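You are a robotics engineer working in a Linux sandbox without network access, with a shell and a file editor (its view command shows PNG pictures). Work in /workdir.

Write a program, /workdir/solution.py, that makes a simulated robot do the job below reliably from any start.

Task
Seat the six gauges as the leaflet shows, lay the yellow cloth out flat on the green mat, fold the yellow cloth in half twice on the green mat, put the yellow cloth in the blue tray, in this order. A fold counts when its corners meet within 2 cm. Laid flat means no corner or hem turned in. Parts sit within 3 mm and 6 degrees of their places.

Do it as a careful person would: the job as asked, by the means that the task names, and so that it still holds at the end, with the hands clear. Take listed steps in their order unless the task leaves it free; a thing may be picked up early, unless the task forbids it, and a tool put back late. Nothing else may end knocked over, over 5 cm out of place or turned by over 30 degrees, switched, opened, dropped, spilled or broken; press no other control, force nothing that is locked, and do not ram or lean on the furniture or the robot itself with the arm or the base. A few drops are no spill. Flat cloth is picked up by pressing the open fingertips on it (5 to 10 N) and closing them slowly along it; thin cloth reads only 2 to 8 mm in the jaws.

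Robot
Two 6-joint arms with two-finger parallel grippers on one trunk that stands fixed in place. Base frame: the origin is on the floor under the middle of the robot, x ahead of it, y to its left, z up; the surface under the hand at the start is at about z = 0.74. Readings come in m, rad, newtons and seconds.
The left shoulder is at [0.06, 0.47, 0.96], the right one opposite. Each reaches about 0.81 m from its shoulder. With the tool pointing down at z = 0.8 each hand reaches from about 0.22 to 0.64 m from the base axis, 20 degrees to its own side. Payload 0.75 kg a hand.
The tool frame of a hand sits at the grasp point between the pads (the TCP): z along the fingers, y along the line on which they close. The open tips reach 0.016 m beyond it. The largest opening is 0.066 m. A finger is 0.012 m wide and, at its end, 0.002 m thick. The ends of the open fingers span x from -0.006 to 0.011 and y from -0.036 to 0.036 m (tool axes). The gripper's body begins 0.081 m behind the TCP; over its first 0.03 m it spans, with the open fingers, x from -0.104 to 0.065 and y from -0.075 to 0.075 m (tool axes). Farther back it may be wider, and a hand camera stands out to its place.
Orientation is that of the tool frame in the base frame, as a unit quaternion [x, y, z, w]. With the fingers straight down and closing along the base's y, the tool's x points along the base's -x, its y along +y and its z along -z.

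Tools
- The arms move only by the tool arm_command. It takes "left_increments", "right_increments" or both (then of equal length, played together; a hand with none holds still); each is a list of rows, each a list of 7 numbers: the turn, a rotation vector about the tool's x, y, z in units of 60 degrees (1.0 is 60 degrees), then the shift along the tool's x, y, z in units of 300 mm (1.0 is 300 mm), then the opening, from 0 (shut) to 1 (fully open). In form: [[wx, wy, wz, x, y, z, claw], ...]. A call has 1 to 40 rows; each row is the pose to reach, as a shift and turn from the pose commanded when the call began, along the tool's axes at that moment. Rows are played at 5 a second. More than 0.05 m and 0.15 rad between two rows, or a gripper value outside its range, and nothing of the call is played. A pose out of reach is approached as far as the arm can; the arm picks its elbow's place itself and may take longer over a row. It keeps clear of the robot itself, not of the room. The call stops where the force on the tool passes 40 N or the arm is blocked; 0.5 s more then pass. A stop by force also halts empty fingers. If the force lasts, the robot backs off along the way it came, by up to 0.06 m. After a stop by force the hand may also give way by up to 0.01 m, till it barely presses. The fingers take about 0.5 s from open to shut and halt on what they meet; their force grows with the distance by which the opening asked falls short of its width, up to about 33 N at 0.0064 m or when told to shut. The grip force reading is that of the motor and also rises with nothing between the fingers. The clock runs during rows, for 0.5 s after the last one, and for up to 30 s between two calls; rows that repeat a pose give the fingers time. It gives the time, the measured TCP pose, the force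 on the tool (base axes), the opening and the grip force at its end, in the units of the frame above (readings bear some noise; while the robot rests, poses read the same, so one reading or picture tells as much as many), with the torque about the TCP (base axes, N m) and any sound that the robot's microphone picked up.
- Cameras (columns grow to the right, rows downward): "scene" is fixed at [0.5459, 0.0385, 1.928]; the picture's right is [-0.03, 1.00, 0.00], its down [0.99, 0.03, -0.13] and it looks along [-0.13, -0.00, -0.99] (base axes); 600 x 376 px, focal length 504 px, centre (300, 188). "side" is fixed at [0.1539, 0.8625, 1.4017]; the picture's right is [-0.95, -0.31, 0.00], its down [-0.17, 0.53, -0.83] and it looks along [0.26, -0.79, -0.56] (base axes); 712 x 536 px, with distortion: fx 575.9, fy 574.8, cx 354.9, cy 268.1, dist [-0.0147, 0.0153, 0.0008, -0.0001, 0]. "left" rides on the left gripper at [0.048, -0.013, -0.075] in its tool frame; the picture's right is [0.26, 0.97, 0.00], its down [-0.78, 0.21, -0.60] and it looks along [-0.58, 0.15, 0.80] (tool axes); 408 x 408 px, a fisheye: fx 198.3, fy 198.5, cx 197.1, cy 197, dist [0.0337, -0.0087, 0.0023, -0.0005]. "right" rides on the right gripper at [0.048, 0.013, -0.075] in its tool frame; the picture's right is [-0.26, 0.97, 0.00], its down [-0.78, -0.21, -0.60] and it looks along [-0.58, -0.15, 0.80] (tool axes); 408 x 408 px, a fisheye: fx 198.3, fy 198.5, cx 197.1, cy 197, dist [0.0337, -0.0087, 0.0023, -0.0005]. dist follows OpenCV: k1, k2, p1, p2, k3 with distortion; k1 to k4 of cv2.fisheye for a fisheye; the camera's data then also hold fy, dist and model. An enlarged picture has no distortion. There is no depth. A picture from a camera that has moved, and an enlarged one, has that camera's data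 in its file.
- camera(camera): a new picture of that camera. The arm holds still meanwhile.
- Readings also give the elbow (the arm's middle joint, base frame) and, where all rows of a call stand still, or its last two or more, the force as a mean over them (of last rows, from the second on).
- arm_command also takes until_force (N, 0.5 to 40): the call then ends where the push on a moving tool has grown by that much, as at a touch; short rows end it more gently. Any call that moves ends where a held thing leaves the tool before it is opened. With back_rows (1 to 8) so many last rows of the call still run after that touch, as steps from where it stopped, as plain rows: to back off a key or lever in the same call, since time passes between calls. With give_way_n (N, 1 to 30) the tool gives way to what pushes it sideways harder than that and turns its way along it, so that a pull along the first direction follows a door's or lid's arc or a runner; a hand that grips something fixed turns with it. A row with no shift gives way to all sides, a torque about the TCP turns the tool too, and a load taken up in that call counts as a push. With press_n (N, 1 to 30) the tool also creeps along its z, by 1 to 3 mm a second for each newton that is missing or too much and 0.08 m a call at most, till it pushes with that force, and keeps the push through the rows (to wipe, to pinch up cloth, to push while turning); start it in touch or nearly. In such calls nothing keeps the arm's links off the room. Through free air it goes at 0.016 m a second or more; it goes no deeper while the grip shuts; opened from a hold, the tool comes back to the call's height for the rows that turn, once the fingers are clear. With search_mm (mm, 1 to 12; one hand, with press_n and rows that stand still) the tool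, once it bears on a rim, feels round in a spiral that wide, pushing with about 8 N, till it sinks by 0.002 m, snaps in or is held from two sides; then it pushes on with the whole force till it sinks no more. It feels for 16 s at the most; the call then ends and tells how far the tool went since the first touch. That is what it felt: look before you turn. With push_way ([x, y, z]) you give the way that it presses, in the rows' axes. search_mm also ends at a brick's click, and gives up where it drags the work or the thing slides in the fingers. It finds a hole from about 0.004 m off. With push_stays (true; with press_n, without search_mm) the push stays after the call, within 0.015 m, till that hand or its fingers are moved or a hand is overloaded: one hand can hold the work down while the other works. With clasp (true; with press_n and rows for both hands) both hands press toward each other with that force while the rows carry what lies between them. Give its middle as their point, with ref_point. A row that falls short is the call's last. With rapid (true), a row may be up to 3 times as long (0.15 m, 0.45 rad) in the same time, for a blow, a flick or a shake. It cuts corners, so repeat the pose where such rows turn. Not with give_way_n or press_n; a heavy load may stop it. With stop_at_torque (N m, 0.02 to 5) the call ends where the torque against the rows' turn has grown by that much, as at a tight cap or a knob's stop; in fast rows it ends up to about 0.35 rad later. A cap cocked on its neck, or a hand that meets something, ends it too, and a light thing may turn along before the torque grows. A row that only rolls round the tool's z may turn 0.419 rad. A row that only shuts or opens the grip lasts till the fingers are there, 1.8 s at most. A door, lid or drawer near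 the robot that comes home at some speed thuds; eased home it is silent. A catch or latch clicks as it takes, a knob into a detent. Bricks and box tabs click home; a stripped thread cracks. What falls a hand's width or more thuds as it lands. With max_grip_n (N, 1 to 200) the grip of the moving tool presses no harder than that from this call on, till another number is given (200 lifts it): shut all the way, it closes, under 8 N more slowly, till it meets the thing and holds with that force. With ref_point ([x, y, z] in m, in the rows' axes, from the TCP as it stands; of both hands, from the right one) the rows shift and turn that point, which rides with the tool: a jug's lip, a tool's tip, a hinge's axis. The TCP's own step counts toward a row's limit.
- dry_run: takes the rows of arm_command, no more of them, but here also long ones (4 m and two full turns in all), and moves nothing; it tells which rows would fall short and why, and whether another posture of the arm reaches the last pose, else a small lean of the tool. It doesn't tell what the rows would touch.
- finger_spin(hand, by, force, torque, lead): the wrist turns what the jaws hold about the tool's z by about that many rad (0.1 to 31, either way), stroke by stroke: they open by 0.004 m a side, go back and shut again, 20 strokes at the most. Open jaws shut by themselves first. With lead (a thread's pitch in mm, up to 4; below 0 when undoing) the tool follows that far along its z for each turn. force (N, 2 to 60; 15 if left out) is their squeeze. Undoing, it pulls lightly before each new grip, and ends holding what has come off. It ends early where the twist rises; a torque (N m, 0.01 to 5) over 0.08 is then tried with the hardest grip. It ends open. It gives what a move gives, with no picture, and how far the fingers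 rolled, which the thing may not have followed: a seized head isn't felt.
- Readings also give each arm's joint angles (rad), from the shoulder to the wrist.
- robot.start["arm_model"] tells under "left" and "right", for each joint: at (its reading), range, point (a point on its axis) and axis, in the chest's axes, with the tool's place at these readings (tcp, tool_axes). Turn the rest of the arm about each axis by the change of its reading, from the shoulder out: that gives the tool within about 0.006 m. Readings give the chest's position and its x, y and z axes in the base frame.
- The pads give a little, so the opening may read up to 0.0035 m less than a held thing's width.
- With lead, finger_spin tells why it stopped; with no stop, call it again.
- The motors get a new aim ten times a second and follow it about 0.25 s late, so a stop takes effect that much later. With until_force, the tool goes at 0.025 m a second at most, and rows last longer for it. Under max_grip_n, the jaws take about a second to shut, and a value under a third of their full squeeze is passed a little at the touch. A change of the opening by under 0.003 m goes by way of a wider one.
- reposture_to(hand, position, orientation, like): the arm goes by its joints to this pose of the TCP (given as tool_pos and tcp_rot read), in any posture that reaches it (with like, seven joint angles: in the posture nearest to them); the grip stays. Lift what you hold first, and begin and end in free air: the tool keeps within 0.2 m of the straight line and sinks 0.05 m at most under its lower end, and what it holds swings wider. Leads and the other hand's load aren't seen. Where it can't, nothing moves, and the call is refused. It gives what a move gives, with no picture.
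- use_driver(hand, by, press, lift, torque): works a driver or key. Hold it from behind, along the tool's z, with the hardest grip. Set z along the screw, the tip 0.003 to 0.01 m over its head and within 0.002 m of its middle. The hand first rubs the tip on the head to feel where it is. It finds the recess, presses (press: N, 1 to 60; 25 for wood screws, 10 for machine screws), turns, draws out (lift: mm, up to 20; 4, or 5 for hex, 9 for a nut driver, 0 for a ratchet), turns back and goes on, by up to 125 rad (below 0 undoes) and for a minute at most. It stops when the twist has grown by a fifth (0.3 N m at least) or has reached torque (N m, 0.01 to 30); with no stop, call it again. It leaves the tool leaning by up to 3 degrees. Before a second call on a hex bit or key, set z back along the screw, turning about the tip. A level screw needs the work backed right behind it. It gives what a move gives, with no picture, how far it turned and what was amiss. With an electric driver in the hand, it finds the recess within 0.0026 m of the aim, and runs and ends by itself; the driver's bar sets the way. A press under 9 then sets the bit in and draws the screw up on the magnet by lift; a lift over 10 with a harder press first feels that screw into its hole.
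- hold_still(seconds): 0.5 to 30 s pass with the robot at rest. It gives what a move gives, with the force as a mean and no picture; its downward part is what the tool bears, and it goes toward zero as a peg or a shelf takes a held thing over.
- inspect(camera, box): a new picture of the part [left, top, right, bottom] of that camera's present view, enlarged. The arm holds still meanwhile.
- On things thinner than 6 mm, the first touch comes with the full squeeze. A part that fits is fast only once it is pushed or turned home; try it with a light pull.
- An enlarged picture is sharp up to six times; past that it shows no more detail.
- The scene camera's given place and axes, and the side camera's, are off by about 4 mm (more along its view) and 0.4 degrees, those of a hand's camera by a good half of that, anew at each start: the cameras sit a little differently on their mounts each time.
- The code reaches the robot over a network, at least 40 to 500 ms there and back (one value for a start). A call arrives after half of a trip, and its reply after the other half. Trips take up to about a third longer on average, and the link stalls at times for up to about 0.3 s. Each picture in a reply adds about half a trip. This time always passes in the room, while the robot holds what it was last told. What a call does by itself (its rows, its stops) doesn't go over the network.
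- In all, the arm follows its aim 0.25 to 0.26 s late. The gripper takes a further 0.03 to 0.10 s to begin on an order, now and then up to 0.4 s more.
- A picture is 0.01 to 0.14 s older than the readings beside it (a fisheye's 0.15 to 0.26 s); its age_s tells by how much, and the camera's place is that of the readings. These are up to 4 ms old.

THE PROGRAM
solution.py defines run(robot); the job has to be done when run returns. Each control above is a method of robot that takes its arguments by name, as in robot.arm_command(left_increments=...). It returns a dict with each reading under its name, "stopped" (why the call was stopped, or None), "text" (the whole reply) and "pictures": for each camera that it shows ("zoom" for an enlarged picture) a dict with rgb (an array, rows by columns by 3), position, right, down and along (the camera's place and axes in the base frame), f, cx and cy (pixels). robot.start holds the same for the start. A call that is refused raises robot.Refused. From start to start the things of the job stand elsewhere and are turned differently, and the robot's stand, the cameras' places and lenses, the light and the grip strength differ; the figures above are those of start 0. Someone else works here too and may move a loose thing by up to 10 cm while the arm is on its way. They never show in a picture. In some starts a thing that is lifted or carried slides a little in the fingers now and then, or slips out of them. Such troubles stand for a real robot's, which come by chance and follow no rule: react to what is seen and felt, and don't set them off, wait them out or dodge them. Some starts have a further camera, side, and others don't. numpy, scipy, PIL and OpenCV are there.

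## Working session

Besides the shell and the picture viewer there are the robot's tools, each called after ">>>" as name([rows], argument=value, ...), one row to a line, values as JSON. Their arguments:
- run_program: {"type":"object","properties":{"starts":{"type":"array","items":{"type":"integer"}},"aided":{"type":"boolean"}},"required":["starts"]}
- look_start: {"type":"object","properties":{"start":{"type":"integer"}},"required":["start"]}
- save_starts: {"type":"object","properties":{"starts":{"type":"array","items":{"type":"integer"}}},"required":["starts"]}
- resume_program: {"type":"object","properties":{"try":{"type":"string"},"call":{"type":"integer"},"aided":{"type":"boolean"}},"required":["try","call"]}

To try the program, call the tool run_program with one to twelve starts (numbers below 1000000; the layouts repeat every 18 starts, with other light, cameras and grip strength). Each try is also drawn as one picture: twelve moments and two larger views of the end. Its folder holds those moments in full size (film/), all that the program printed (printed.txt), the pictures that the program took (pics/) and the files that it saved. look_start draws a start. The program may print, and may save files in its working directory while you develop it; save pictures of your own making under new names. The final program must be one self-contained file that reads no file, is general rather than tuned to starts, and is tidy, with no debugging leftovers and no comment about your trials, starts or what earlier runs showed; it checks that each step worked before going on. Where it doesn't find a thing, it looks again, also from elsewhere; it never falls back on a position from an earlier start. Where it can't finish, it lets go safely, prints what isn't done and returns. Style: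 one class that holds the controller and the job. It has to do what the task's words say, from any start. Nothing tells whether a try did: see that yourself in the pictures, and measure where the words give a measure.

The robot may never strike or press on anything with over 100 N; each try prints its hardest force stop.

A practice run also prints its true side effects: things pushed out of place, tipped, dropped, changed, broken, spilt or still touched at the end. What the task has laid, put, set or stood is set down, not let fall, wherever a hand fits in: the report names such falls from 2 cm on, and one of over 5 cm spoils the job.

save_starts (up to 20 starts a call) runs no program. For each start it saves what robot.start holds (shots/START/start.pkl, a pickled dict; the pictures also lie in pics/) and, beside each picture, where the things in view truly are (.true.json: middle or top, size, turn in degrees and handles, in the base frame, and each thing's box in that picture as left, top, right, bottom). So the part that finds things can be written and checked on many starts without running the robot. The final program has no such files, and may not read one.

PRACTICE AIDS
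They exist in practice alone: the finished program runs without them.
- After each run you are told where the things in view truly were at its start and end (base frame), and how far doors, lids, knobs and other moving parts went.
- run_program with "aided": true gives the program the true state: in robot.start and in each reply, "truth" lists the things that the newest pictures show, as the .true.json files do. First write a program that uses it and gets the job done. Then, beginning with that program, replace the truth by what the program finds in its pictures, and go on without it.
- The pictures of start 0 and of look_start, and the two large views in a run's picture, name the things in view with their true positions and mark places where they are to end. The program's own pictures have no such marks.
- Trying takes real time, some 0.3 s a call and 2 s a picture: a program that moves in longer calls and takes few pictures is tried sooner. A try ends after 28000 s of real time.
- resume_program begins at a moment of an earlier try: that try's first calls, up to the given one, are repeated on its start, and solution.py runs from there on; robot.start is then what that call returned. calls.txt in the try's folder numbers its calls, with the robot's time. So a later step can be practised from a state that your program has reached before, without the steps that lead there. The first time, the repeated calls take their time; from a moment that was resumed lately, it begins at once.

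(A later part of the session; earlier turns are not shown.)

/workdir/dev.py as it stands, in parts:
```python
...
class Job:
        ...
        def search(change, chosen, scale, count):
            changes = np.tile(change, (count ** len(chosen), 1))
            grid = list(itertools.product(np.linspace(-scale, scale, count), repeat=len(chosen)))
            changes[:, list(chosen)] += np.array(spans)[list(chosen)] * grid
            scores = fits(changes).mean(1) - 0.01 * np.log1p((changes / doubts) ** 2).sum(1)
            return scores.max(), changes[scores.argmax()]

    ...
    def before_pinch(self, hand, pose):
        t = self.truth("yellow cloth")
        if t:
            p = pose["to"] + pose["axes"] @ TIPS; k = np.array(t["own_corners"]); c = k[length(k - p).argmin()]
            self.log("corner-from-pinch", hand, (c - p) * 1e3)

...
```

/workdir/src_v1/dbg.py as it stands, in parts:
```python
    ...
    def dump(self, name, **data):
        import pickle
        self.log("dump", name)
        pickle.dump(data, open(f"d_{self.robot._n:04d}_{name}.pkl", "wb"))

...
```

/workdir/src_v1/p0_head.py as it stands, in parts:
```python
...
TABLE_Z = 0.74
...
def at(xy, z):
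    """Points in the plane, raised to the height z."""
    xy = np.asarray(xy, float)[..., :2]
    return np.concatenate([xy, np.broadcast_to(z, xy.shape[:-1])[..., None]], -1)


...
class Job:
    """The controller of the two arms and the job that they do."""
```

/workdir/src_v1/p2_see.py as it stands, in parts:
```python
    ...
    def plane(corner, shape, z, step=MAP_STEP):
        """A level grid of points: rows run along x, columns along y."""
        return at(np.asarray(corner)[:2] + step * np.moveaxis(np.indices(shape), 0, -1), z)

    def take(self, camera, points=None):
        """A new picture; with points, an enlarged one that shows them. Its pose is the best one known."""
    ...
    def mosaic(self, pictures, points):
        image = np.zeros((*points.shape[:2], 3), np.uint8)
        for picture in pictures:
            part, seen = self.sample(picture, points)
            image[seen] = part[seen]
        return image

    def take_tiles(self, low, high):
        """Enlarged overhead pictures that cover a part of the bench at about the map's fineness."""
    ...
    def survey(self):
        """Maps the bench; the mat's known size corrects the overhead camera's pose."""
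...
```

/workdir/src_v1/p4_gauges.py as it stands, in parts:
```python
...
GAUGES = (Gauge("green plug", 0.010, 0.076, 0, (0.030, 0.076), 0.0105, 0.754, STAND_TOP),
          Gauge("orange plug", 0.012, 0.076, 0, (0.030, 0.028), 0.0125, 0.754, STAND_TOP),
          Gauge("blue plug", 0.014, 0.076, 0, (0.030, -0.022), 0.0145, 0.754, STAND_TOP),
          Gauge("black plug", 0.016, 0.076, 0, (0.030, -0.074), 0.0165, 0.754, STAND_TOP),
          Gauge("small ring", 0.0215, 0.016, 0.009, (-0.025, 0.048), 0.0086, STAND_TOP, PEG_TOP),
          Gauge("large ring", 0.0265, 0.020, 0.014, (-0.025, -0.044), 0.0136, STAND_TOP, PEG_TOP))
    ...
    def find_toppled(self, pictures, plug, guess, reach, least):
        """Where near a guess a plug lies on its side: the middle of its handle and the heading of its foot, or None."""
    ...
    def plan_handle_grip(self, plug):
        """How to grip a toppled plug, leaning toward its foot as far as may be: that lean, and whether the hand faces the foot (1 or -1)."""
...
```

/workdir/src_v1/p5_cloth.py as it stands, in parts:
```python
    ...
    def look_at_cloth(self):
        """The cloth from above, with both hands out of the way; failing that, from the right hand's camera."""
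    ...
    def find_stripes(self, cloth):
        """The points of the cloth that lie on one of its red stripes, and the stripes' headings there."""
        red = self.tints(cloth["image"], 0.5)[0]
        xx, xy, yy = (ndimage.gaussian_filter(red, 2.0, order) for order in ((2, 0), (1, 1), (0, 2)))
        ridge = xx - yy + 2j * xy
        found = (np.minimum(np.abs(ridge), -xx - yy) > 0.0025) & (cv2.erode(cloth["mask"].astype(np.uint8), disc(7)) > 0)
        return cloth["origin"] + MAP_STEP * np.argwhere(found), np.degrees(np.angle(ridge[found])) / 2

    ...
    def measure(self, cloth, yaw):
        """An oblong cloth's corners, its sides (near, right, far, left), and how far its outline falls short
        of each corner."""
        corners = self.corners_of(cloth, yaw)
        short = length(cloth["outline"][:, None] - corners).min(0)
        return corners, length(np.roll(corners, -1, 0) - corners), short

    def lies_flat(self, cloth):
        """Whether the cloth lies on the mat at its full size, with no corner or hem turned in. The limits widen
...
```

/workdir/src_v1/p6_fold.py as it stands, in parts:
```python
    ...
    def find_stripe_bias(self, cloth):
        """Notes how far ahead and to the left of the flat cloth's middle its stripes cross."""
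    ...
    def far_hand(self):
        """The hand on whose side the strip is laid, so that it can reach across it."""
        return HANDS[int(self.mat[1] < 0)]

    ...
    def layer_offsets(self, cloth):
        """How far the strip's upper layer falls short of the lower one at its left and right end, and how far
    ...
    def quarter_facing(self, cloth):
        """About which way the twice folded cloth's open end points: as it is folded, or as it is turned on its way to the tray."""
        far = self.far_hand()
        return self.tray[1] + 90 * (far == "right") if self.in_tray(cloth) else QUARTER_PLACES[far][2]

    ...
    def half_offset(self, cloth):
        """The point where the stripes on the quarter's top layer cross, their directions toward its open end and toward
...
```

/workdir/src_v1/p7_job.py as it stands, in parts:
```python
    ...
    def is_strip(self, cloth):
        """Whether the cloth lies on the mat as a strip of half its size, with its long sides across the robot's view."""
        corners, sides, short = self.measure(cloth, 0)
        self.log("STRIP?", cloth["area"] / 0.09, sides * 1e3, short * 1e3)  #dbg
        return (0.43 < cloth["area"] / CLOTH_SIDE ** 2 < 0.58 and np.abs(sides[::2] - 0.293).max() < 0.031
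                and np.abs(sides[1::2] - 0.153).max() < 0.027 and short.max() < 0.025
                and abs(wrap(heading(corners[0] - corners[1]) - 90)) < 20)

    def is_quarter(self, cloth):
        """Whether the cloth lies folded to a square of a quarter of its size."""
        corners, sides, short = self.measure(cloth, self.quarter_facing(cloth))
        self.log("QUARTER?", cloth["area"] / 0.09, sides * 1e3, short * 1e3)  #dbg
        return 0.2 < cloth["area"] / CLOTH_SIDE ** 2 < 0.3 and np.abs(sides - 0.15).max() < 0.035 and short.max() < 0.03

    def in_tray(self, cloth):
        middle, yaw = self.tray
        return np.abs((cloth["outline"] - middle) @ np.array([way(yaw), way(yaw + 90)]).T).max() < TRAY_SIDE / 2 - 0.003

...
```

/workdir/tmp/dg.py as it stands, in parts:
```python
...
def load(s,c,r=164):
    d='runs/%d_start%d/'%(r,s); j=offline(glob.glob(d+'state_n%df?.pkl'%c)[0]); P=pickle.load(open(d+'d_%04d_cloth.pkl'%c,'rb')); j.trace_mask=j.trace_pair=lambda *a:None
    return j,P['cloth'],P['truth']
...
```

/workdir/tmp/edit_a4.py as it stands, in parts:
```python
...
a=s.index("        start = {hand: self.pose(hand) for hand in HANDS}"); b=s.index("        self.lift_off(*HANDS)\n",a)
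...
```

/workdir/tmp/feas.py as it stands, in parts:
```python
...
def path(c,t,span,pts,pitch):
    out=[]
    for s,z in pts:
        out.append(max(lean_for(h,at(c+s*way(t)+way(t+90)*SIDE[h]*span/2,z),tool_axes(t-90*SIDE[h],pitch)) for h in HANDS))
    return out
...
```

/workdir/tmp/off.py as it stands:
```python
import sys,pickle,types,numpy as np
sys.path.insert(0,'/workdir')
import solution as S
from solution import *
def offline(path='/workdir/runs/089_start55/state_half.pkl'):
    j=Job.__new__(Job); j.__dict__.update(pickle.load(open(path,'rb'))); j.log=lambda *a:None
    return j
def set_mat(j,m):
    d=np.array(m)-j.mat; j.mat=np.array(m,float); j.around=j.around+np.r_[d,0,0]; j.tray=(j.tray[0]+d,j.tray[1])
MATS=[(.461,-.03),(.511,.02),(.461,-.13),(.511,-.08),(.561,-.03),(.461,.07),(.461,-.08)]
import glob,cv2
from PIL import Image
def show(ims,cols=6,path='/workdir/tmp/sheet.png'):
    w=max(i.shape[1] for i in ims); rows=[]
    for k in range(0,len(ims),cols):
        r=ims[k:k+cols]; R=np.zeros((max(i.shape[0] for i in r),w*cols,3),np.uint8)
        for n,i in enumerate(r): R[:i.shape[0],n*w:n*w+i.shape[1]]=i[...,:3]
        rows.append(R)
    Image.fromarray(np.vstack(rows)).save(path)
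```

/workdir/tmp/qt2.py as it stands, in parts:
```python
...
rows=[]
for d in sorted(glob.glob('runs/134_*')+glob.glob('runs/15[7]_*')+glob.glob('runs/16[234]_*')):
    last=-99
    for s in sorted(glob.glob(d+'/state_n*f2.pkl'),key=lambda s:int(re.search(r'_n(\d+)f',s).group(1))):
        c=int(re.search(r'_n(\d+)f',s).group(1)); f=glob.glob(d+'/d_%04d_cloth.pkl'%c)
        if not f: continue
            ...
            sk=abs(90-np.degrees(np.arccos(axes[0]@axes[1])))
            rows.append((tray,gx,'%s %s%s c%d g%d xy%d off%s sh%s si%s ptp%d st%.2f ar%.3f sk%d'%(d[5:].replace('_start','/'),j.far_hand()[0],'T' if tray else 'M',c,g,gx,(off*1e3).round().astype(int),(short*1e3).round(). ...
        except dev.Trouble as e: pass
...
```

```bash
cd /workdir; sed -n '/def __init__/,/^    def [a-z]/p' solution.py | head -30; sed -n '/def wrap_picture/,/^    def [a-z]/p;/def survey/,/^    def [a-z]/p' solution.py; cat runs/165_start132/pics/010_right.json; ls runs/165_start132/pics | grep png | tail -12; python3 -c "
import pickle,glob
f=sorted(glob.glob('shots/*/start.pkl'))[0]; print(f)"
```

```text
    def __init__(self, robot):
        self.robot = robot
        self.reading = robot.start
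        self.chain, self.aim, self.goal, self.claw = {}, {}, {}, {}
        self.joints, self.slide, self.offset = {}, {}, {}
        self.error, self.doubt, self.mount = {}, {}, {}
        self.gain, self.frames = {}, {}
        chest = np.array(robot.start["chest position"])
        used = [0, 1, 3, 4, 5, 6]
        for hand in HANDS:
            model = robot.start["arm_model"][hand]
            chain = self.chain[hand] = {
                "at": np.array(model["at"])[used], "range": np.array(model["range"])[used],
                "point": np.array(model["point"])[used] + chest, "axis": unit(np.array(model["axis"])[used]),
                "tcp": np.array(model["tcp"]) + chest,
                "axes": turn(turn_of(np.array(model["tool_axes"]).T))}
            self.aim[hand] = self.goal[hand] = chain["tcp"], chain["axes"]
            self.claw[hand] = min(1.0, self.opening(hand) / MAX_OPENING)
            self.joints[hand] = chain["at"].copy()
            self.slide[hand], self.offset[hand] = np.zeros(6), np.zeros(3)
            self.error[hand] = np.zeros(18)
            self.doubt[hand] = np.diag(np.r_[0.02, 0.01, 0.015, 0.06, 0.025, 0.05, 0.012, 0.02, 0.02,
                                             [0.002] * 3, [0.006, 0.006, 0.03], [0.008, 0.008, 0.003]] ** 2)
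            picture = self.wrap_picture(robot.start["pictures"][hand], hand)
            self.mount[hand] = {"shift": np.zeros(3), "turn": picture["axes"] @ chain["axes"],
                                "place": (picture["place"] - chain["tcp"]) @ chain["axes"]}
        self.scene_pose = self.mat = self.mat_yaw = self.mat_mask = self.map = None
        self.stand = self.overhead = self.outlines = self.held = None
        self.places, self.toppled, self.seated, self.missed = {}, {}, [], []
        self.tray = self.around = None
    def wrap_picture(self, raw, camera):
        """A picture with its colours balanced and its camera's data in one place."""
        axes = turn(turn_of(np.array([raw["right"], raw["down"], raw["along"]])))
        rgb = np.clip(raw["rgb"] * self.gain.get(camera, 1.0), 0, 255).astype(np.uint8)
        return {"rgb": rgb, "place": np.array(raw["position"], float), "axes": axes,
                "f": np.array([raw["f"], raw.get("fy", raw["f"])]), "centre": np.array([raw["cx"], raw["cy"]]) - 0.5,
                "fisheye": np.array(raw["dist"]) if raw.get("model") == "fisheye" else None}

    @staticmethod
    def project(picture, points):
    def survey(self):
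        """Maps the bench; the mat's known size corrects the overhead camera's pose."""
        self.park(*HANDS)
        frame = self.balance("scene")
        self.scene_pose = {"place": frame["place"], "axes": frame["axes"]}
        middle = self.find_mat([frame])[0]
        tiles = self.take_tiles(middle + [-0.23, -0.52], middle + [0.21, 0.62])
        middle, angle, edges = self.find_mat([frame] + tiles)
        sides = np.array([side for side, _ in edges])
        pixels = self.project(frame, at([point for _, point in edges], MAT_Z))

        def posed(change):
            return {"place": frame["place"] + change[:3], "axes": frame["axes"] @ turn(change[3:6])}

        def misses(change):
            points = self.on_plane(dict(frame, **posed(change)), pixels, MAT_Z)[:, :2] - middle - change[6:8]
            gaps = (points * way(angle + change[8] + 90 * sides).T).sum(1) - MAT_SIZE[sides % 2] / 2
            return np.r_[gaps / 0.001, change[:6] / [0.004, 0.004, 0.012, 0.007, 0.007, 0.007]]

        change = optimize.least_squares(misses, np.zeros(9), loss="soft_l1", x_scale=0.01).x
        self.scene_pose = posed(change)
        self.mat, self.mat_yaw = middle + change[6:8], angle + change[8]
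        for picture in [frame] + tiles:
            picture.update(self.scene_pose)
        grid = self.plane(MAP_ORIGIN, MAP_SHAPE, TABLE_Z)
        self.mat_mask = self.on_mat(grid).astype(np.uint8)
        grid[..., 2] += (MAT_Z - TABLE_Z) * cv2.dilate(self.mat_mask, disc(3))
        image = self.mosaic([frame] + tiles, grid)
        image = np.dstack([image, 255 * self.is_bench(image, 3)]).astype(np.uint8)
        self.map = [image, blur(image, 1.5), blur(image, 4)]

    def on_mat(self, points, margin=0.0):
{"position": [0.3181, -0.1947, 1.0659], "right": [-0.5067, 0.8621, -0.011], "down": [0.6868, 0.4113, 0.5992], "along": [0.5211, 0.296, -0.8004], "f": 198.3, "cx": 197.1, "cy": 197.0, "fy": 198.5, "dist": [0.0337, -0.0087, 0.0023, -0.0005], "model": "fisheye", "age_s": 0.171}354_scene.png
355_zoom.png
356_zoom.png
358_left.png
360_left.png
362_left.png
365_scene.png
366_zoom.png
367_zoom.png
369_left.png
371_left.png
373_left.png
shots/0/start.pkl
```

```bash
cd /workdir; python3 build.py; cat > tmp/rp.py <<'E'
import sys,json,glob,os,re,pickle,types
sys.path.insert(0,'/workdir/tmp'); os.chdir('/workdir')
from off import *
START=pickle.load(open('shots/0/start.pkl','rb'))
class Mock:
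    Refused=RuntimeError
    def __init__(s,d):
        s.d=d; s.start=START; s._n=0; s._last={}
        s.files=sorted(((int(os.path.basename(f).split('_')[0]),os.path.basename(f)[:-4].split('_')[1],f) for f in glob.glob(d+'/pics/*.png')))
        s.i=0
    def raw(s,f):
        r=json.load(open(f[:-4]+'.json')); r['rgb']=np.array(Image.open(f).convert('RGB')); return r
    def seek(s,n): s.i=[k for k,f in enumerate(s.files) if f[0]>=n][0]
    def camera(s,camera):
        while s.files[s.i][1]!=camera: s.i+=1
        s.i+=1; return {'pictures':{camera:s.raw(s.files[s.i-1][2])}}
    def inspect(s,camera,box):
        if s.i<len(s.files) and s.files[s.i][1]=='zoom': s.i+=1
        return {'pictures':{'zoom':s.raw(s.files[s.i-1][2])}}
def job(s,r=165):
    m=Mock('runs/%d_start%d'%(r,s)); j=Job(m); nop=lambda *a,**k:None
    j.park=j.log=j.dump=j.trace_picture=j.trace_mask=j.trace_quarter=j.truth=j.trace_pair=nop
    m.seek(1); j.survey(); j.outlines=np.zeros((0,2)); j.posts=lambda but=None:np.zeros((0,4))
    return j,m
def looks(m): return [f[0] for f in m.files if f[1]=='scene' and f[0]>3]
def look(j,m,n): m.seek(n); return j.look_at_cloth()
if __name__=='__main__':
    out={}
    for s in map(int,sys.argv[2:]):
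        j,m=job(s); L=looks(m)[-int(sys.argv[1]):]; out[s]=[]
        for n in L:
            try: out[s].append((n,look(j,m,n)))
            except Exception as e: pass
        pickle.dump(({k:v for k,v in j.__dict__.items() if k in('mat','mat_yaw','tray','around','stripe_bias')},out[s]),open('tmp/rp_%d.pkl'%s,'wb'))
E
time (python3 tmp/rp.py 12 133 134 135 136 137 138 & python3 tmp/rp.py 12 139 140 141 142 143; wait)
cat > tmp/rp2.py <<'E'
import sys; sys.path.insert(0,'/workdir/tmp')
from off import *
ims=[]
for s in [134,137,140,141,136,143,133,142,138,139,135]:
    d,L=pickle.load(open('tmp/rp_%d.pkl'%s,'rb')); j=Job.__new__(Job); j.__dict__.update(d); j.log=j.trace_quarter=lambda *a:None
    print('==',s,j.far_hand()); k=max(i for i,(n,c) in enumerate(L) if c['area']/.09>.4)
    for i,(n,c) in enumerate(L):
        if c['area']/.09>.9: j.find_stripe_bias(c)
        if i==k: print(n,'strip',(j.measure(c,0)[1]*1e3).round(),(j.measure(c,0)[2]*1e3).round(),[np.round(x*1e3) for x in j.layer_offsets(c)])
        if i>k:
            cr,ax,off=j.half_offset(c); _,si,sh=j.measure(c,j.quarter_facing(c))
            st=(np.abs(np.linalg.solve(ax.T,(j.find_stripes(c)[0]-cr).T)).min(0)>0.008).mean()
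            if j.far_hand()=='right': si=si[[0,3,2,1]]; sh=sh[[1,0,3,2]]
            print(n,'T' if j.in_tray(c) else 'M',(off*1e3).round(),(si*1e3).round(),(sh*1e3).round(),'st%.2f ar%.3f'%(st,c['area']/.09))
    last=[i for i,(n,c) in enumerate(L) if not j.in_tray(c)][-1]
    for i in (last,-1):
        im=np.zeros((230,230,3),np.uint8); a=L[i][1]['image'][10:240,10:240]; im[:a.shape[0],:a.shape[1]]=a; im=cv2.resize(im,None,fx=1.1,fy=1.1); cv2.putText(im,str(s),(3,14),0,.5,(255,0,255),1); ims.append(im)
show(ims,6)
E
python3 tmp/rp2.py
```

```text
== 134 right
572 strip [263. 147. 308. 151.] [ 3.  1. 10. 19.] [array([4., 7.]), np.float64(3.0)]
591 M [-8.  3.] [145. 146. 152. 154.] [ 3. 11.  4.  6.] st0.12 ar0.245
600 M [-8.  2.] [145. 145. 152. 154.] [ 2. 11.  3.  5.] st0.07 ar0.246
618 T [-9.  3.] [140. 147. 150. 142.] [1. 8. 4. 4.] st0.09 ar0.234
627 T [-10.   0.] [141. 146. 149. 145.] [1. 9. 3. 5.] st0.00 ar0.236
== 137 right
382 strip [290. 145. 299. 151.] [ 0.  1.  5. 13.] [array([5., 4.]), np.float64(5.0)]
402 M [-10.   0.] [145. 147. 149. 151.] [ 4. 12.  4.  5.] st0.00 ar0.242
411 M [-10.   1.] [144. 147. 149. 151.] [ 3. 12.  4.  5.] st0.00 ar0.243
428 T [ 0. -8.] [135. 146. 157. 139.] [ 2. 12.  4.  9.] st0.09 ar0.230
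437 T [ 0. -8.] [136. 146. 158. 141.] [ 2. 12.  5.  9.] st0.09 ar0.233
== 140 left
349 strip [290. 150. 298. 149.] [ 1.  1.  7. 14.] [array([6., 8.]), np.float64(0.0)]
369 M [-8.  8.] [148. 148. 152. 150.] [5. 7. 3. 5.] st0.31 ar0.249
378 M [-8.  6.] [148. 147. 156. 149.] [6. 8. 4. 5.] st0.31 ar0.250
387 M [-8.  5.] [148. 147. 156. 149.] [6. 7. 4. 4.] st0.31 ar0.250
405 T [-5.  4.] [150. 137. 143. 151.] [ 7. 12.  0.  5.] st0.26 ar0.232
414 T [-5.  4.] [149. 140. 144. 150.] [ 7. 12.  1.  5.] st0.23 ar0.234
== 141 right
309 strip [295. 148. 299. 152.] [0. 1. 4. 9.] [array([8., 4.]), np.float64(0.0)]
329 M [-7.  3.] [144. 153. 152. 148.] [6. 3. 5. 5.] st0.03 ar0.248
338 M [-6.  4.] [144. 152. 152. 150.] [5. 3. 5. 6.] st0.03 ar0.249
357 T [-4. -2.] [139. 144. 152. 137.] [4. 5. 2. 8.] st0.00 ar0.228
366 T [-4. -3.] [140. 144. 152. 139.] [4. 5. 2. 9.] st0.00 ar0.231
== 136 right
1649 strip [291. 148. 297. 148.] [ 2.  2. 10.  7.] [array([4., 6.]), np.float64(-3.0)]
1668 M [-4. -4.] [142. 149. 153. 154.] [ 6. 10.  8.  4.] st0.01 ar0.246
1677 M [-4. -7.] [142. 148. 154. 154.] [ 5. 10.  8.  3.] st0.01 ar0.247
1694 T [  3. -11.] [132. 146. 158. 145.] [ 1.  7. 11.  6.] st0.27 ar0.231
1701 T [  3. -11.] [132. 146. 158. 145.] [ 1.  7. 11.  6.] st0.27 ar0.231
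== 143 right
1686 strip [296. 150. 302. 146.] [ 5.  1. 13.  6.] [array([9., 4.]), np.float64(5.0)]
1704 M [-6.  2.] [148. 150. 145. 153.] [3. 3. 2. 3.] st0.00 ar0.250
1713 M [-7. -0.] [150. 150. 144. 155.] [4. 5. 1. 5.] st0.00 ar0.252
1730 T [-0. -7.] [132. 152. 152. 144.] [2. 5. 9. 5.] st0.00 ar0.234
1737 T [-0. -7.] [133. 152. 152. 143.] [3. 5. 9. 5.] st0.01 ar0.234
== 133 right
1304 strip [289. 147. 298. 147.] [1. 1. 6. 8.] [array([6., 5.]), np.float64(3.0)]
1323 M [-9. 10.] [150. 140. 155. 150.] [5. 4. 6. 1.] st0.17 ar0.246
1332 M [-11.   8.] [151. 140. 154. 153.] [7. 5. 7. 4.] st0.18 ar0.248
1349 T [ 1. -3.] [136. 153. 152. 140.] [3. 6. 9. 4.] st0.14 ar0.235
1358 T [ 0. -5.] [139. 153. 151. 140.] [3. 6. 7. 4.] st0.10 ar0.236
== 142 left
1334 strip [290. 151. 297. 144.] [1. 3. 8. 9.] [array([ 2., 10.]), np.float64(0.0)]
1353 M [-3.  7.] [146. 149. 157. 149.] [ 1.  3.  7. 11.] st0.00 ar0.251
1362 M [-4.  5.] [147. 149. 152. 148.] [2. 2. 8. 8.] st0.00 ar0.249
1381 T [-4. -6.] [148. 136. 135. 147.] [7. 4. 3. 7.] st0.24 ar0.223
1390 T [-5.  7.] [147. 138. 138. 146.] [6. 3. 2. 6.] st0.00 ar0.225
== 138 left
345 strip [292. 142. 302. 153.] [ 1.  1. 10.  8.] [array([10.,  7.]), np.float64(-5.0)]
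364 M [-9. 10.] [147. 149. 153. 150.] [2. 6. 6. 7.] st0.09 ar0.251
373 M [-8.  7.] [149. 149. 160. 148.] [ 6.  4. 13.  3.] st0.17 ar0.254
382 M [-8.  7.] [149. 149. 160. 149.] [ 6.  4. 13.  2.] st0.17 ar0.256
400 T [-7. -4.] [146. 129. 145. 152.] [ 8.  2.  1. 13.] st0.32 ar0.227
409 T [-8. -4.] [147. 132. 145. 151.] [ 7.  4.  2. 12.] st0.29 ar0.229
== 139 right
342 strip [289. 150. 300. 147.] [ 3.  0. 10. 21.] [array([5., 8.]), np.float64(3.0)]
362 M [-4.  9.] [146. 146. 148. 152.] [4. 1. 1. 6.] st0.35 ar0.246
371 M [-3.  9.] [146. 146. 148. 153.] [3. 1. 1. 7.] st0.33 ar0.247
389 T [-4. -0.] [138. 147. 149. 135.] [3. 3. 4. 4.] st0.01 ar0.227
398 T [-4. -0.] [140. 147. 148. 137.] [2. 3. 3. 4.] st0.00 ar0.230
== 135 right
323 strip [288. 149. 299. 149.] [ 3.  2. 11.  8.] [array([5., 5.]), np.float64(3.0)]
342 M [-8.  5.] [149. 150. 151. 150.] [ 8.  2.  4. 12.] st0.15 ar0.249
351 M [-8.  5.] [149. 150. 150. 150.] [ 8.  3.  4. 10.] st0.12 ar0.249
369 T [-1. -1.] [139. 147. 149. 139.] [2. 3. 4. 9.] st0.04 ar0.229
378 T [-2. -2.] [141. 147. 148. 142.] [3. 3. 4. 9.] st0.02 ar0.233
real	0m14.:00s
user	0m24.447s
sys	0m1.894s
```

View /workdir/tmp/sheet.png

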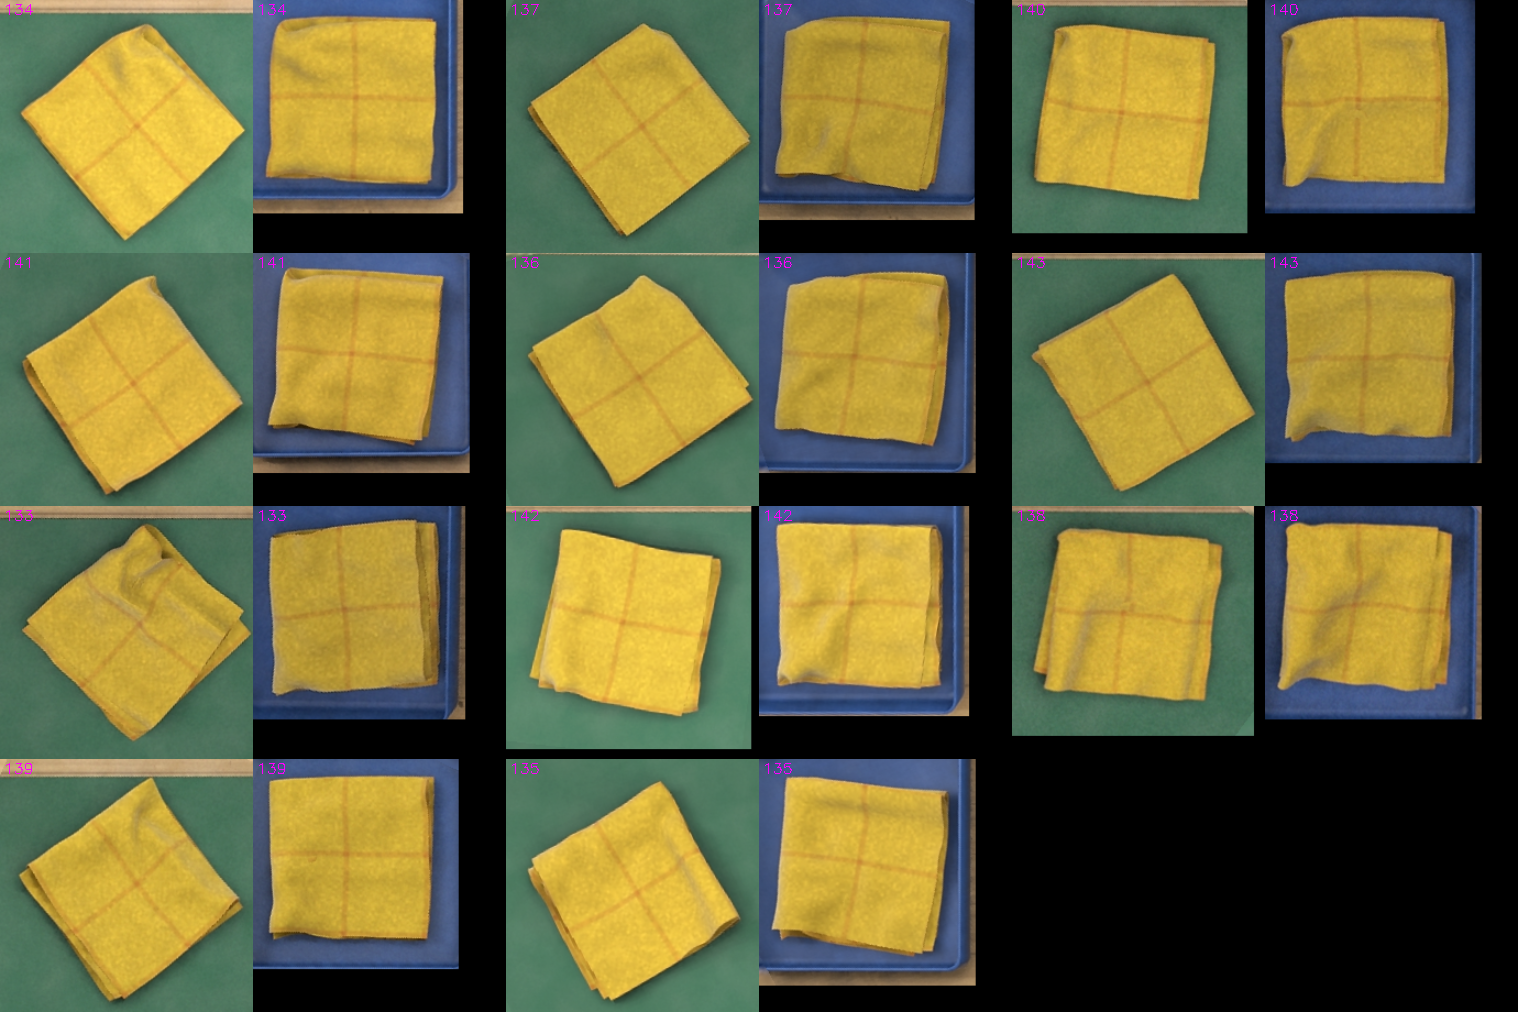

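```bash
cd /workdir; cat > tmp/qt3.py <<'E'
import glob,re,numpy as np,pickle,sys
sys.path.insert(0,'tmp'); sys.path.insert(0,'.')
from off import *
import dev
rows=[]
def feats(j,cl):
    cross,axes,off=j.half_offset(cl)
    strays=(np.abs(np.linalg.solve(axes.T,(j.find_stripes(cl)[0]-cross).T)).min(0)>0.008).mean()
    co,sides,short=j.measure(cl,j.quarter_facing(cl))
    o=np.linalg.solve(axes.T,(cl['outline']-cross).T)
    ext=[np.percentile(o[a][(o[1-a]>0.02)&(o[a]>0.03)],90)*1e3-74.5 for a in (0,1)]
    return dict(off=off*1e3,st=strays,ptp=np.ptp(sides)*1e3,sh=short.max()*1e3,ar=cl['area']/.09,ext=np.array(ext))
for d in sorted(glob.glob('runs/134_*')+glob.glob('runs/15[7]_*')+glob.glob('runs/16[234]_*')):
    prev=first=None
    for s in sorted(glob.glob(d+'/state_n*f2.pkl'),key=lambda s:int(re.search(r'_n(\d+)f',s).group(1))):
        c=int(re.search(r'_n(\d+)f',s).group(1)); f=glob.glob(d+'/d_%04d_cloth.pkl'%c)
        if not f: continue
        P=pickle.load(open(f[0],'rb')); j=offline(s); cl=P['cloth']; j.log=j.trace_quarter=lambda *a:None
        k=np.array(P['truth']['own_corners']); gx=np.linalg.norm(k[:,None,:2]-k[:,:2],axis=2).max()*1e3
        try: F=feats(j,cl); F['g']=gx
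        except dev.Trouble: continue
        if not j.in_tray(cl):
            prev=F
            if not j.touch_ups: first=F
        elif prev: rows.append((gx,d[5:].replace('_start','/'),j.far_hand()[0],first or prev,prev,F)); prev=None
G={133:22,134:12.6,135:26.2,136:13.6,137:14.8,138:24.1,139:25,140:14.1,141:15.3,142:20.8,143:20}
for s in G:
    d,L=pickle.load(open('tmp/rp_%d.pkl'%s,'rb')); j=Job.__new__(Job); j.__dict__.update(d); j.log=j.trace_quarter=lambda *a:None
    k=max(i for i,(n,c) in enumerate(L) if c['area']/.09>.4); last=[i for i,(n,c) in enumerate(L) if not j.in_tray(c)][-1]
    rows.append((G[s],'165/%d'%s,j.far_hand()[0],*[dict(feats(j,L[i][1]),g=0) for i in (k+1,last,last+1)]))
pickle.dump(rows,open('tmp/qt3.pkl','wb'))
for g,n,f,A,M,T in sorted(rows,key=lambda r:(r[2],r[0])):
    print('%-8s %s g%2d | first g%2d off %3d %3d st%.2f | mat g%2d off %3d %3d ext %3d %3d st%.2f ptp%2d ar%.3f | tray off %3d %3d ext %3d %3d st%.2f ar%.3f'%(n,f,g,A['g'],*A['off'].round(),A['st'],M['g'],*M['off'].round(),*M['ext'].round(),M['st'],M['ptp'],M['ar'],*T['off'].round(),*T['ext'].round(),T['st'],T['ar']))
E
python3 tmp/qt3.py
```

```text
164/120  l g 8 | first g10 off  -5   4 st0.00 | mat g 9 off  -4  -2 ext   2   4 st0.04 ptp16 ar0.255 | tray off  -5   1 ext   1   3 st0.00 ar0.233
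164/127  l g 9 | first g15 off  -7  10 st0.04 | mat g13 off  -9  -1 ext  -3   1 st0.00 ptp 4 ar0.242 | tray off  -9  -1 ext  -3   1 st0.00 ar0.228
157/86   l g10 | first g14 off  -8   3 st0.33 | mat g13 off  -8   3 ext  -2   6 st0.33 ptp17 ar0.246 | tray off  -6  -2 ext   0  -1 st0.29 ar0.232
157/91   l g12 | first g17 off  -8  -2 st0.03 | mat g16 off  -8   2 ext  -1   3 st0.02 ptp 7 ar0.245 | tray off  -9  -1 ext  -2   1 st0.00 ar0.233
165/140  l g14 | first g 0 off  -8   8 st0.31 | mat g 0 off  -8   5 ext  -2   8 st0.31 ptp 8 ar0.250 | tray off  -5   4 ext   2   6 st0.26 ar0.232
157/84   l g18 | first g33 off   1  22 st0.44 | mat g19 off  -3  12 ext   3  15 st0.36 ptp13 ar0.249 | tray off  -3   9 ext   5  12 st0.30 ar0.240
165/142  l g20 | first g 0 off  -3   7 st0.00 | mat g 0 off  -4   5 ext   2   8 st0.00 ptp 5 ar0.249 | tray off  -4  -6 ext   2  -4 st0.24 ar0.223
134/73   l g23 | first g30 off   0   6 st0.34 | mat g30 off   0   6 ext   6  11 st0.33 ptp23 ar0.260 | tray off  -6  13 ext   0  17 st0.26 ar0.232
165/138  l g24 | first g 0 off  -9  10 st0.09 | mat g 0 off  -8   7 ext  -1  10 st0.17 ptp10 ar0.256 | tray off  -7  -4 ext  -1  -1 st0.32 ar0.227
162/104  l g24 | first g17 off  -5   7 st0.18 | mat g17 off  -6   8 ext   1  10 st0.19 ptp16 ar0.247 | tray off  -6  11 ext   0  14 st0.19 ar0.235
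134/77   l g24 | first g17 off  -7   0 st0.32 | mat g22 off  -7  -2 ext   2   4 st0.26 ptp10 ar0.263 | tray off  -4   5 ext   3   7 st0.18 ar0.241
162/102  l g25 | first g16 off  -7   3 st0.17 | mat g13 off  -6   2 ext   2   4 st0.17 ptp 4 ar0.258 | tray off  -4  10 ext   2  13 st0.16 ar0.242
134/77   l g27 | first g28 off  -7  20 st0.35 | mat g27 off  -7  21 ext   3  27 st0.35 ptp 5 ar0.253 | tray off  -9 -11 ext   2  -8 st0.57 ar0.228
164/131  l g28 | first g19 off -10   5 st0.16 | mat g25 off  -4  -6 ext   3   0 st0.05 ptp11 ar0.247 | tray off  -6  -5 ext   0  -2 st0.00 ar0.230
164/131  l g32 | first g17 off  -3  13 st0.32 | mat g25 off  -5 -14 ext   0   2 st0.25 ptp31 ar0.260 | tray off  -3 -23 ext   3  -6 st0.05 ar0.244
164/122  l g38 | first g31 off -11  -4 st0.28 | mat g36 off  -5 -10 ext   1   2 st0.33 ptp36 ar0.248 | tray off  -5  -1 ext   1   2 st0.03 ar0.234
157/95   l g38 | first g43 off  -1 -22 st0.24 | mat g32 off  -4   4 ext   3  10 st0.12 ptp18 ar0.250 | tray off  -6 -10 ext   7  -2 st0.11 ar0.233
162/106  l g68 | first g13 off  -4  -2 st0.00 | mat g11 off  -4  -3 ext   2   0 st0.00 ptp 4 ar0.249 | tray off -30 -23 ext  -4   6 st0.48 ar0.260
164/123  r g10 | first g13 off  -7   1 st0.29 | mat g15 off  -8   0 ext   1   3 st0.25 ptp 7 ar0.261 | tray off  -7  -4 ext  -1   0 st0.00 ar0.242
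157/87   r g10 | first g15 off  -2   0 st0.10 | mat g14 off  -2   1 ext   6   3 st0.20 ptp11 ar0.256 | tray off  -1  -2 ext   5  -1 st0.00 ar0.230
157/92   r g10 | first g24 off  -9   4 st0.06 | mat g24 off  -9   4 ext  -2   6 st0.04 ptp12 ar0.241 | tray off   2  -3 ext  10  -1 st0.18 ar0.224
162/107  r g11 | first g10 off  -4   1 st0.00 | mat g14 off  -5  -7 ext   2  -2 st0.02 ptp 7 ar0.249 | tray off  -3  -8 ext   4  -3 st0.04 ar0.231
134/81   r g12 | first g13 off  -8  11 st0.31 | mat g14 off  -8  10 ext  -1  14 st0.30 ptp11 ar0.253 | tray off  -5  -1 ext   1   3 st0.08 ar0.238
165/134  r g12 | first g 0 off  -8   3 st0.12 | mat g 0 off  -8   2 ext  -1   4 st0.07 ptp 8 ar0.246 | tray off  -9   3 ext  -3   5 st0.09 ar0.234
165/136  r g13 | first g 0 off  -4  -4 st0.01 | mat g 0 off  -4  -7 ext   3  -2 st0.01 ptp11 ar0.247 | tray off   3 -11 ext  10  -4 st0.27 ar0.231
165/137  r g14 | first g 0 off -10   0 st0.00 | mat g 0 off -10   1 ext  -2   2 st0.00 ptp 7 ar0.243 | tray off   0  -8 ext   7  -2 st0.09 ar0.230
165/141  r g15 | first g 0 off  -7   3 st0.03 | mat g 0 off  -6   4 ext   1   6 st0.03 ptp 7 ar0.249 | tray off  -4  -2 ext   2   1 st0.00 ar0.228
162/103  r g15 | first g21 off  -3   7 st0.22 | mat g22 off  -4   6 ext   3   9 st0.20 ptp27 ar0.244 | tray off  -6  -3 ext   0  -1 st0.00 ar0.215
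164/126  r g15 | first g10 off  -4   3 st0.01 | mat g11 off  -4   2 ext   2   4 st0.00 ptp 8 ar0.246 | tray off  -1 -11 ext   6  -4 st0.14 ar0.226
157/93   r g15 | first g12 off  -3   0 st0.00 | mat g19 off  -4   7 ext   3  11 st0.00 ptp 4 ar0.248 | tray off  -6   1 ext   0   5 st0.00 ar0.233
164/125  r g16 | first g12 off  -5  -2 st0.22 | mat g12 off  -5  -3 ext   2   2 st0.20 ptp19 ar0.246 | tray off  -3  -8 ext   4  -3 st0.03 ar0.234
157/90   r g16 | first g22 off -12   8 st0.21 | mat g13 off  -8   4 ext  -1   7 st0.16 ptp12 ar0.253 | tray off  -9   0 ext  -3   3 st0.00 ar0.237
162/99   r g16 | first g16 off -13   4 st0.25 | mat g 7 off -10   3 ext  -1   5 st0.15 ptp 8 ar0.249 | tray off   3  -2 ext  11   0 st0.13 ar0.229
134/72   r g17 | first g19 off  -1  -1 st0.12 | mat g19 off   0  -1 ext   6   2 st0.15 ptp 1 ar0.256 | tray off  -4  -9 ext   2  -3 st0.10 ar0.245
164/121  r g17 | first g 8 off  -9   5 st0.33 | mat g12 off  -9   5 ext  -1   7 st0.32 ptp 7 ar0.247 | tray off  -3   2 ext   3   6 st0.07 ar0.221
134/75   r g17 | first g28 off  -4  -3 st0.09 | mat g30 off  -4  -2 ext   3   2 st0.08 ptp11 ar0.252 | tray off  -4  -9 ext   2  -1 st0.03 ar0.245
163/115  r g19 | first g12 off  -3   0 st0.01 | mat g10 off  -4   1 ext   2   4 st0.01 ptp14 ar0.249 | tray off   6 -15 ext  14  -4 st0.36 ar0.226
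165/143  r g20 | first g 0 off  -6   2 st0.00 | mat g 0 off  -7   0 ext   2   1 st0.00 ptp10 ar0.252 | tray off   0  -7 ext   6  -4 st0.00 ar0.234
134/78   r g20 | first g19 off  -4  12 st0.17 | mat g21 off  -4  12 ext   3  16 st0.11 ptp11 ar0.251 | tray off  -6   5 ext   0   8 st0.05 ar0.213
165/133  r g22 | first g 0 off  -9  10 st0.17 | mat g 0 off -11   8 ext  -1  11 st0.18 ptp14 ar0.248 | tray off   1  -3 ext   9   0 st0.14 ar0.235
157/89   r g22 | first g29 off  19   6 st0.48 | mat g24 off   3   7 ext  10   9 st0.40 ptp 3 ar0.258 | tray off   2   2 ext  10   4 st0.29 ar0.236
165/139  r g25 | first g 0 off  -4   9 st0.35 | mat g 0 off  -3   9 ext   4  12 st0.33 ptp 6 ar0.247 | tray off  -4   0 ext   2   2 st0.01 ar0.227
134/80   r g26 | first g14 off  -4   6 st0.34 | mat g14 off  -4   5 ext   5   8 st0.36 ptp10 ar0.252 | tray off   1  -3 ext   7  -1 st0.06 ar0.233
165/135  r g26 | first g 0 off  -8   5 st0.15 | mat g 0 off  -8   5 ext  -1   7 st0.12 ptp 0 ar0.249 | tray off  -1  -1 ext   6   0 st0.04 ar0.229
162/105  r g28 | first g25 off   1   0 st0.09 | mat g15 off  -3  -4 ext   4  -2 st0.06 ptp 5 ar0.254 | tray off   9  -6 ext  17  -2 st0.12 ar0.234
134/83   r g29 | first g20 off  -2   9 st0.12 | mat g26 off  -2  12 ext   5  16 st0.09 ptp 5 ar0.254 | tray off  -3   9 ext   4  13 st0.10 ar0.232
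134/74   r g38 | first g41 off  -6  10 st0.26 | mat g41 off  -6  10 ext   2  14 st0.26 ptp17 ar0.263 | tray off -10  -7 ext  -3   1 st0.04 ar0.227
```

```bash
cd /workdir; cat > tmp/g132.py <<'E'
import sys; sys.path.insert(0,'tmp')
from rp import *
j,m=job(132); m.seek(365); fr=j.take('scene'); low,high=j.mat+[-0.22,0.0],j.mat+[0.21,0.64]
P=[fr]+j.take_tiles(low,high); j.log=print; print(j.mat)
pl=GAUGES[0]
for lo in (-0.22,-0.28):
    low=j.mat+[lo,0]; print(lo,j.find_toppled(P,pl,at((low+high)/2,TABLE_Z+pl.radius),(high-low)/2,0.58))
im=j.mosaic(P,j.plane(np.array([0.17,0.28]),(200,200),0.75)); ims=[cv2.resize(im,None,fx=2,fy=2)]+[np.array(Image.open('runs/165_start132/pics/%d_left.png'%n).convert('RGB')) for n in (369,373)]
show(ims,3)
E
python3 tmp/g132.py
```

```text
[ 0.46082577 -0.02875591]
toppled? green plug []
-0.22 None
toppled? green plug []
-0.28 None
```

View /workdir/tmp/sheet.png

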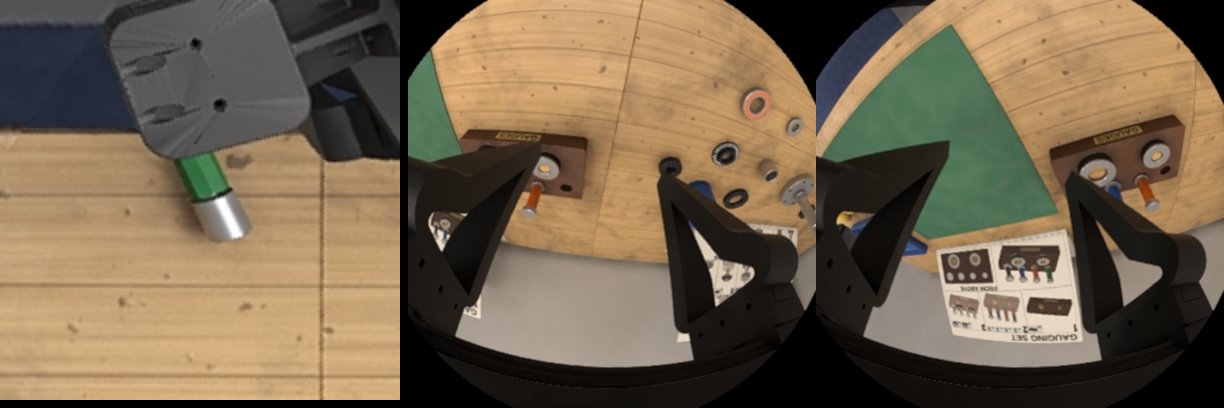

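```bash
cd /workdir; cat > tmp/rp3.py <<'E'
import sys; sys.path.insert(0,'/workdir/tmp')
from rp import *
for s in map(int,sys.argv[1:]):
    j,m=job(s); T={int(l.split()[0]):float(l.split()[1]) for l in open(m.d+'/calls.txt')}; out=[]; txt=[]; prev=None
    for n in looks(m):
        if T.get(n,0)<330: continue
        try: c=look(j,m,n)
        except Exception as e: continue
        a=c['area']/.09; t='%d:%d'%(T.get(n,0),a*100)
        try:
            if a>.9: j.find_stripe_bias(c); t+='F' if (setattr(j,'shares',[]) or j.lies_flat(c)) else 'f'
            elif j.is_strip(c): t+='S'
            elif j.is_quarter(c) and prev in 'SQ':
                cr,ax,off=j.half_offset(c); _,si,sh=j.measure(c,j.quarter_facing(c)); st=(np.abs(np.linalg.solve(ax.T,(j.find_stripes(c)[0]-cr).T)).min(0)>0.008).mean()
                t+='(%d %d p%d s%d k%d st%d)Q'%(*off*1e3,np.ptp(si)*1e3,sh.max()*1e3,abs(ax[0]@ax[1])*57,st*100)
        except Exception as e: t+='!'
        if prev=='S' and t[-1] not in 'SQ':
            for cc,tt in ((pc,'strip'),(c,t)):
                im=cv2.resize(cc['image'],None,fx=.55,fy=.55); cv2.putText(im,'%d %s'%(s,tt),(3,14),0,.45,(255,0,255),1); out.append(im)
        prev=t[-1]; pc=c; txt.append(t)
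    print(s,' '.join(txt)); pickle.dump(out,open('tmp/im_%d.pkl'%s,'wb'))
E
time (timeout 100 python3 tmp/rp3.py 143 133 & timeout 100 python3 tmp/rp3.py 136 142 134; wait); python3 - <<'E'
import sys; sys.path.insert(0,'/workdir/tmp')
from off import *
show(sum([pickle.load(open('/workdir/tmp/im_%d.pkl'%s,'rb')) for s in (143,136,142,133)],[]),8)
j=offline(glob.glob('/workdir/runs/164_start126/state_n*f2.pkl')[0]); j.outlines=np.zeros((0,2)); j.places={}; pl=GAUGES[0]
j.toppled={pl:(np.array([0.245,0.373,0.75]),26)}
try: print(j.plan_handle_grip(pl))
except Exception as e: print(e)
E
```

```text
143 331:15 349:15 381:21 410:31 448:39 492:61 534:72 586:81 639:93f 672:95f 708:94f 746:96f 779:49S 799:49S 826:45S 851:45S 887:41 937:54S 974:44S 1008:76 1050:76 1084:96F 1129:98F 1167:48S 1184:48S 1226:26(-15 9 p27 s23 k0 st30)Q 1250:29 1293:24 1357:55 1402:75 1429:95f 1486:98F 1525:48S 1540:48S 1572:42 1604:94F 1634:96F 1673:49S 1687:49S 1723:43 1766:89 1794:94F 1839:97F 1855:97F 1895:49S 1911:49S 1943:44 1981:91f 2020:91f 2053:94f 2100:94f 2126:95f 2151:95f 2184:82 2234:95F 2270:95f 2310:82 2343:94F 2396:95f 2432:48S 2459:48S 2495:25 2536:29 2579:36 2630:28 2667:23 2700:31 2749:41 2787:52 2828:58 2863:57 2907:60 2954:80 2981:95F 3039:97f 3055:97f 3097:82 3129:94F 3174:95F 3209:48S 3235:49S
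133 335:59 386:30 426:57 481:75 516:77 552:91f 588:93f 629:82 676:95f 716:95f 775:85 829:92f 876:93f 889:93f 923:90f 938:90f 969:83 1000:96F 1052:97F 1081:48S 1104:48S 1145:24(-4 -4 p18 s14 k4 st14)Q 1159:24(-4 -7 p19 s16 k3 st14)Q 1201:23(-44 -36 p11 s21 k2 st17)Q 1233:37 1266:40 1297:54 1360:83 1376:83 1418:79 1427:79 1458:80 1468:80 1499:29 1548:63 1583:77 1599:77 1634:83 1659:94F 1694:95F 1740:49S 1755:48S 1800:24(-5 0 p27 s22 k4 st13)Q 1824:22(-7 -31 p28 s25 k8 st28)Q 1861:15 1893:34 1947:47 1988:60 2027:74 2042:74 2078:78 2112:96f 2165:97f 2199:82 2215:82 2252:80 2278:97F 2331:98F 2368:48S 2394:48S
136 392:19 476:19 482:19 518:19 556:32 599:69 635:92f 678:96F 720:48S 735:48S 773:42 813:90f 868:93f 920:93f 963:80 1022:40 1064:47 1107:63 1141:94f 1172:94f 1186:94f 1199:94f 1223:47S 1243:47S 1255:47S 1270:47S 1289:47S 1299:47S 1316:47S 1354:62 1391:94f 1456:95f 1486:95f 1521:95f 1562:79 1614:93f 1665:95f 1705:49S 1721:48S 1742:47S 1759:47S 1793:41 1844:65 1880:94F 1933:96F 1975:48S 1993:48S 2021:48S 2060:24(-6 -4 p11 s14 k1 st13)Q 2076:26(-6 -8 p19 s22 k1 st4)Q 2112:24(-8 -10 p21 s24 k0 st0)Q 2143:27(-2 35 p51 s12 k6 st35)Q 2194:20 2272:22 2305:22 2339:29 2388:43 2432:74 2466:93f 2511:96F 2551:48S 2576:48S 2588:48S 2626:27 2662:30 2712:22 2772:21 2813:29 2863:67 2911:75 2946:91f 3006:95f 3049:79 3083:94F 3135:96F 3171:49S 3194:48S
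142 355:53 409:37 453:79 484:95F 529:97f 547:97f 567:97f 604:79 636:95F 674:97F 710:48S 735:48S 750:47S 789:26(-2 23 p28 s18 k0 st25)Q 816:29 859:73 903:65 944:81 975:98F 1020:97F 1060:49S 1077:49S 1100:24(-5 10 p1 s5 k0 st41)Q 1135:31 1156:31 1212:32 1248:30 1278:34 1331:44 1379:61 1416:67 1459:64 1499:79 1533:79 1577:95F 1612:96F 1650:49S 1666:48S 1699:25(-9 18 p29 s9 k4 st20)Q 1734:33 1770:39 1813:41 1864:71 1897:94F 1918:95F 1961:48S 1978:47S 1994:47S 2029:27(-21 9 p17 s17 k0 st42)Q 2052:25(-8 13 p8 s10 k1 st36)Q 2075:25(-3 4 p3 s8 k0 st27)Q 2093:25(-5 4 p4 s6 k0 st25)Q 2131:24(-12 13 p28 s21 k2 st32)Q 2164:19 2196:21 2227:22 2256:30 2295:30 2350:53 2379:96F 2434:97F 2468:46S 2491:48S
134 340:32 398:36 447:67 488:91f 518:92f 551:93f 578:95F 626:47S 647:47S 688:23(-6 9 p6 s18 k0 st14)Q 739:21 777:48 816:77 868:93f 912:96F 939:48S 968:48S 994:45S 1018:46S
too many indices for array: array is 1-dimensional, but 2 were indexed
real	0m18.508s
user	0m31.548s
sys	0m1.404s
```

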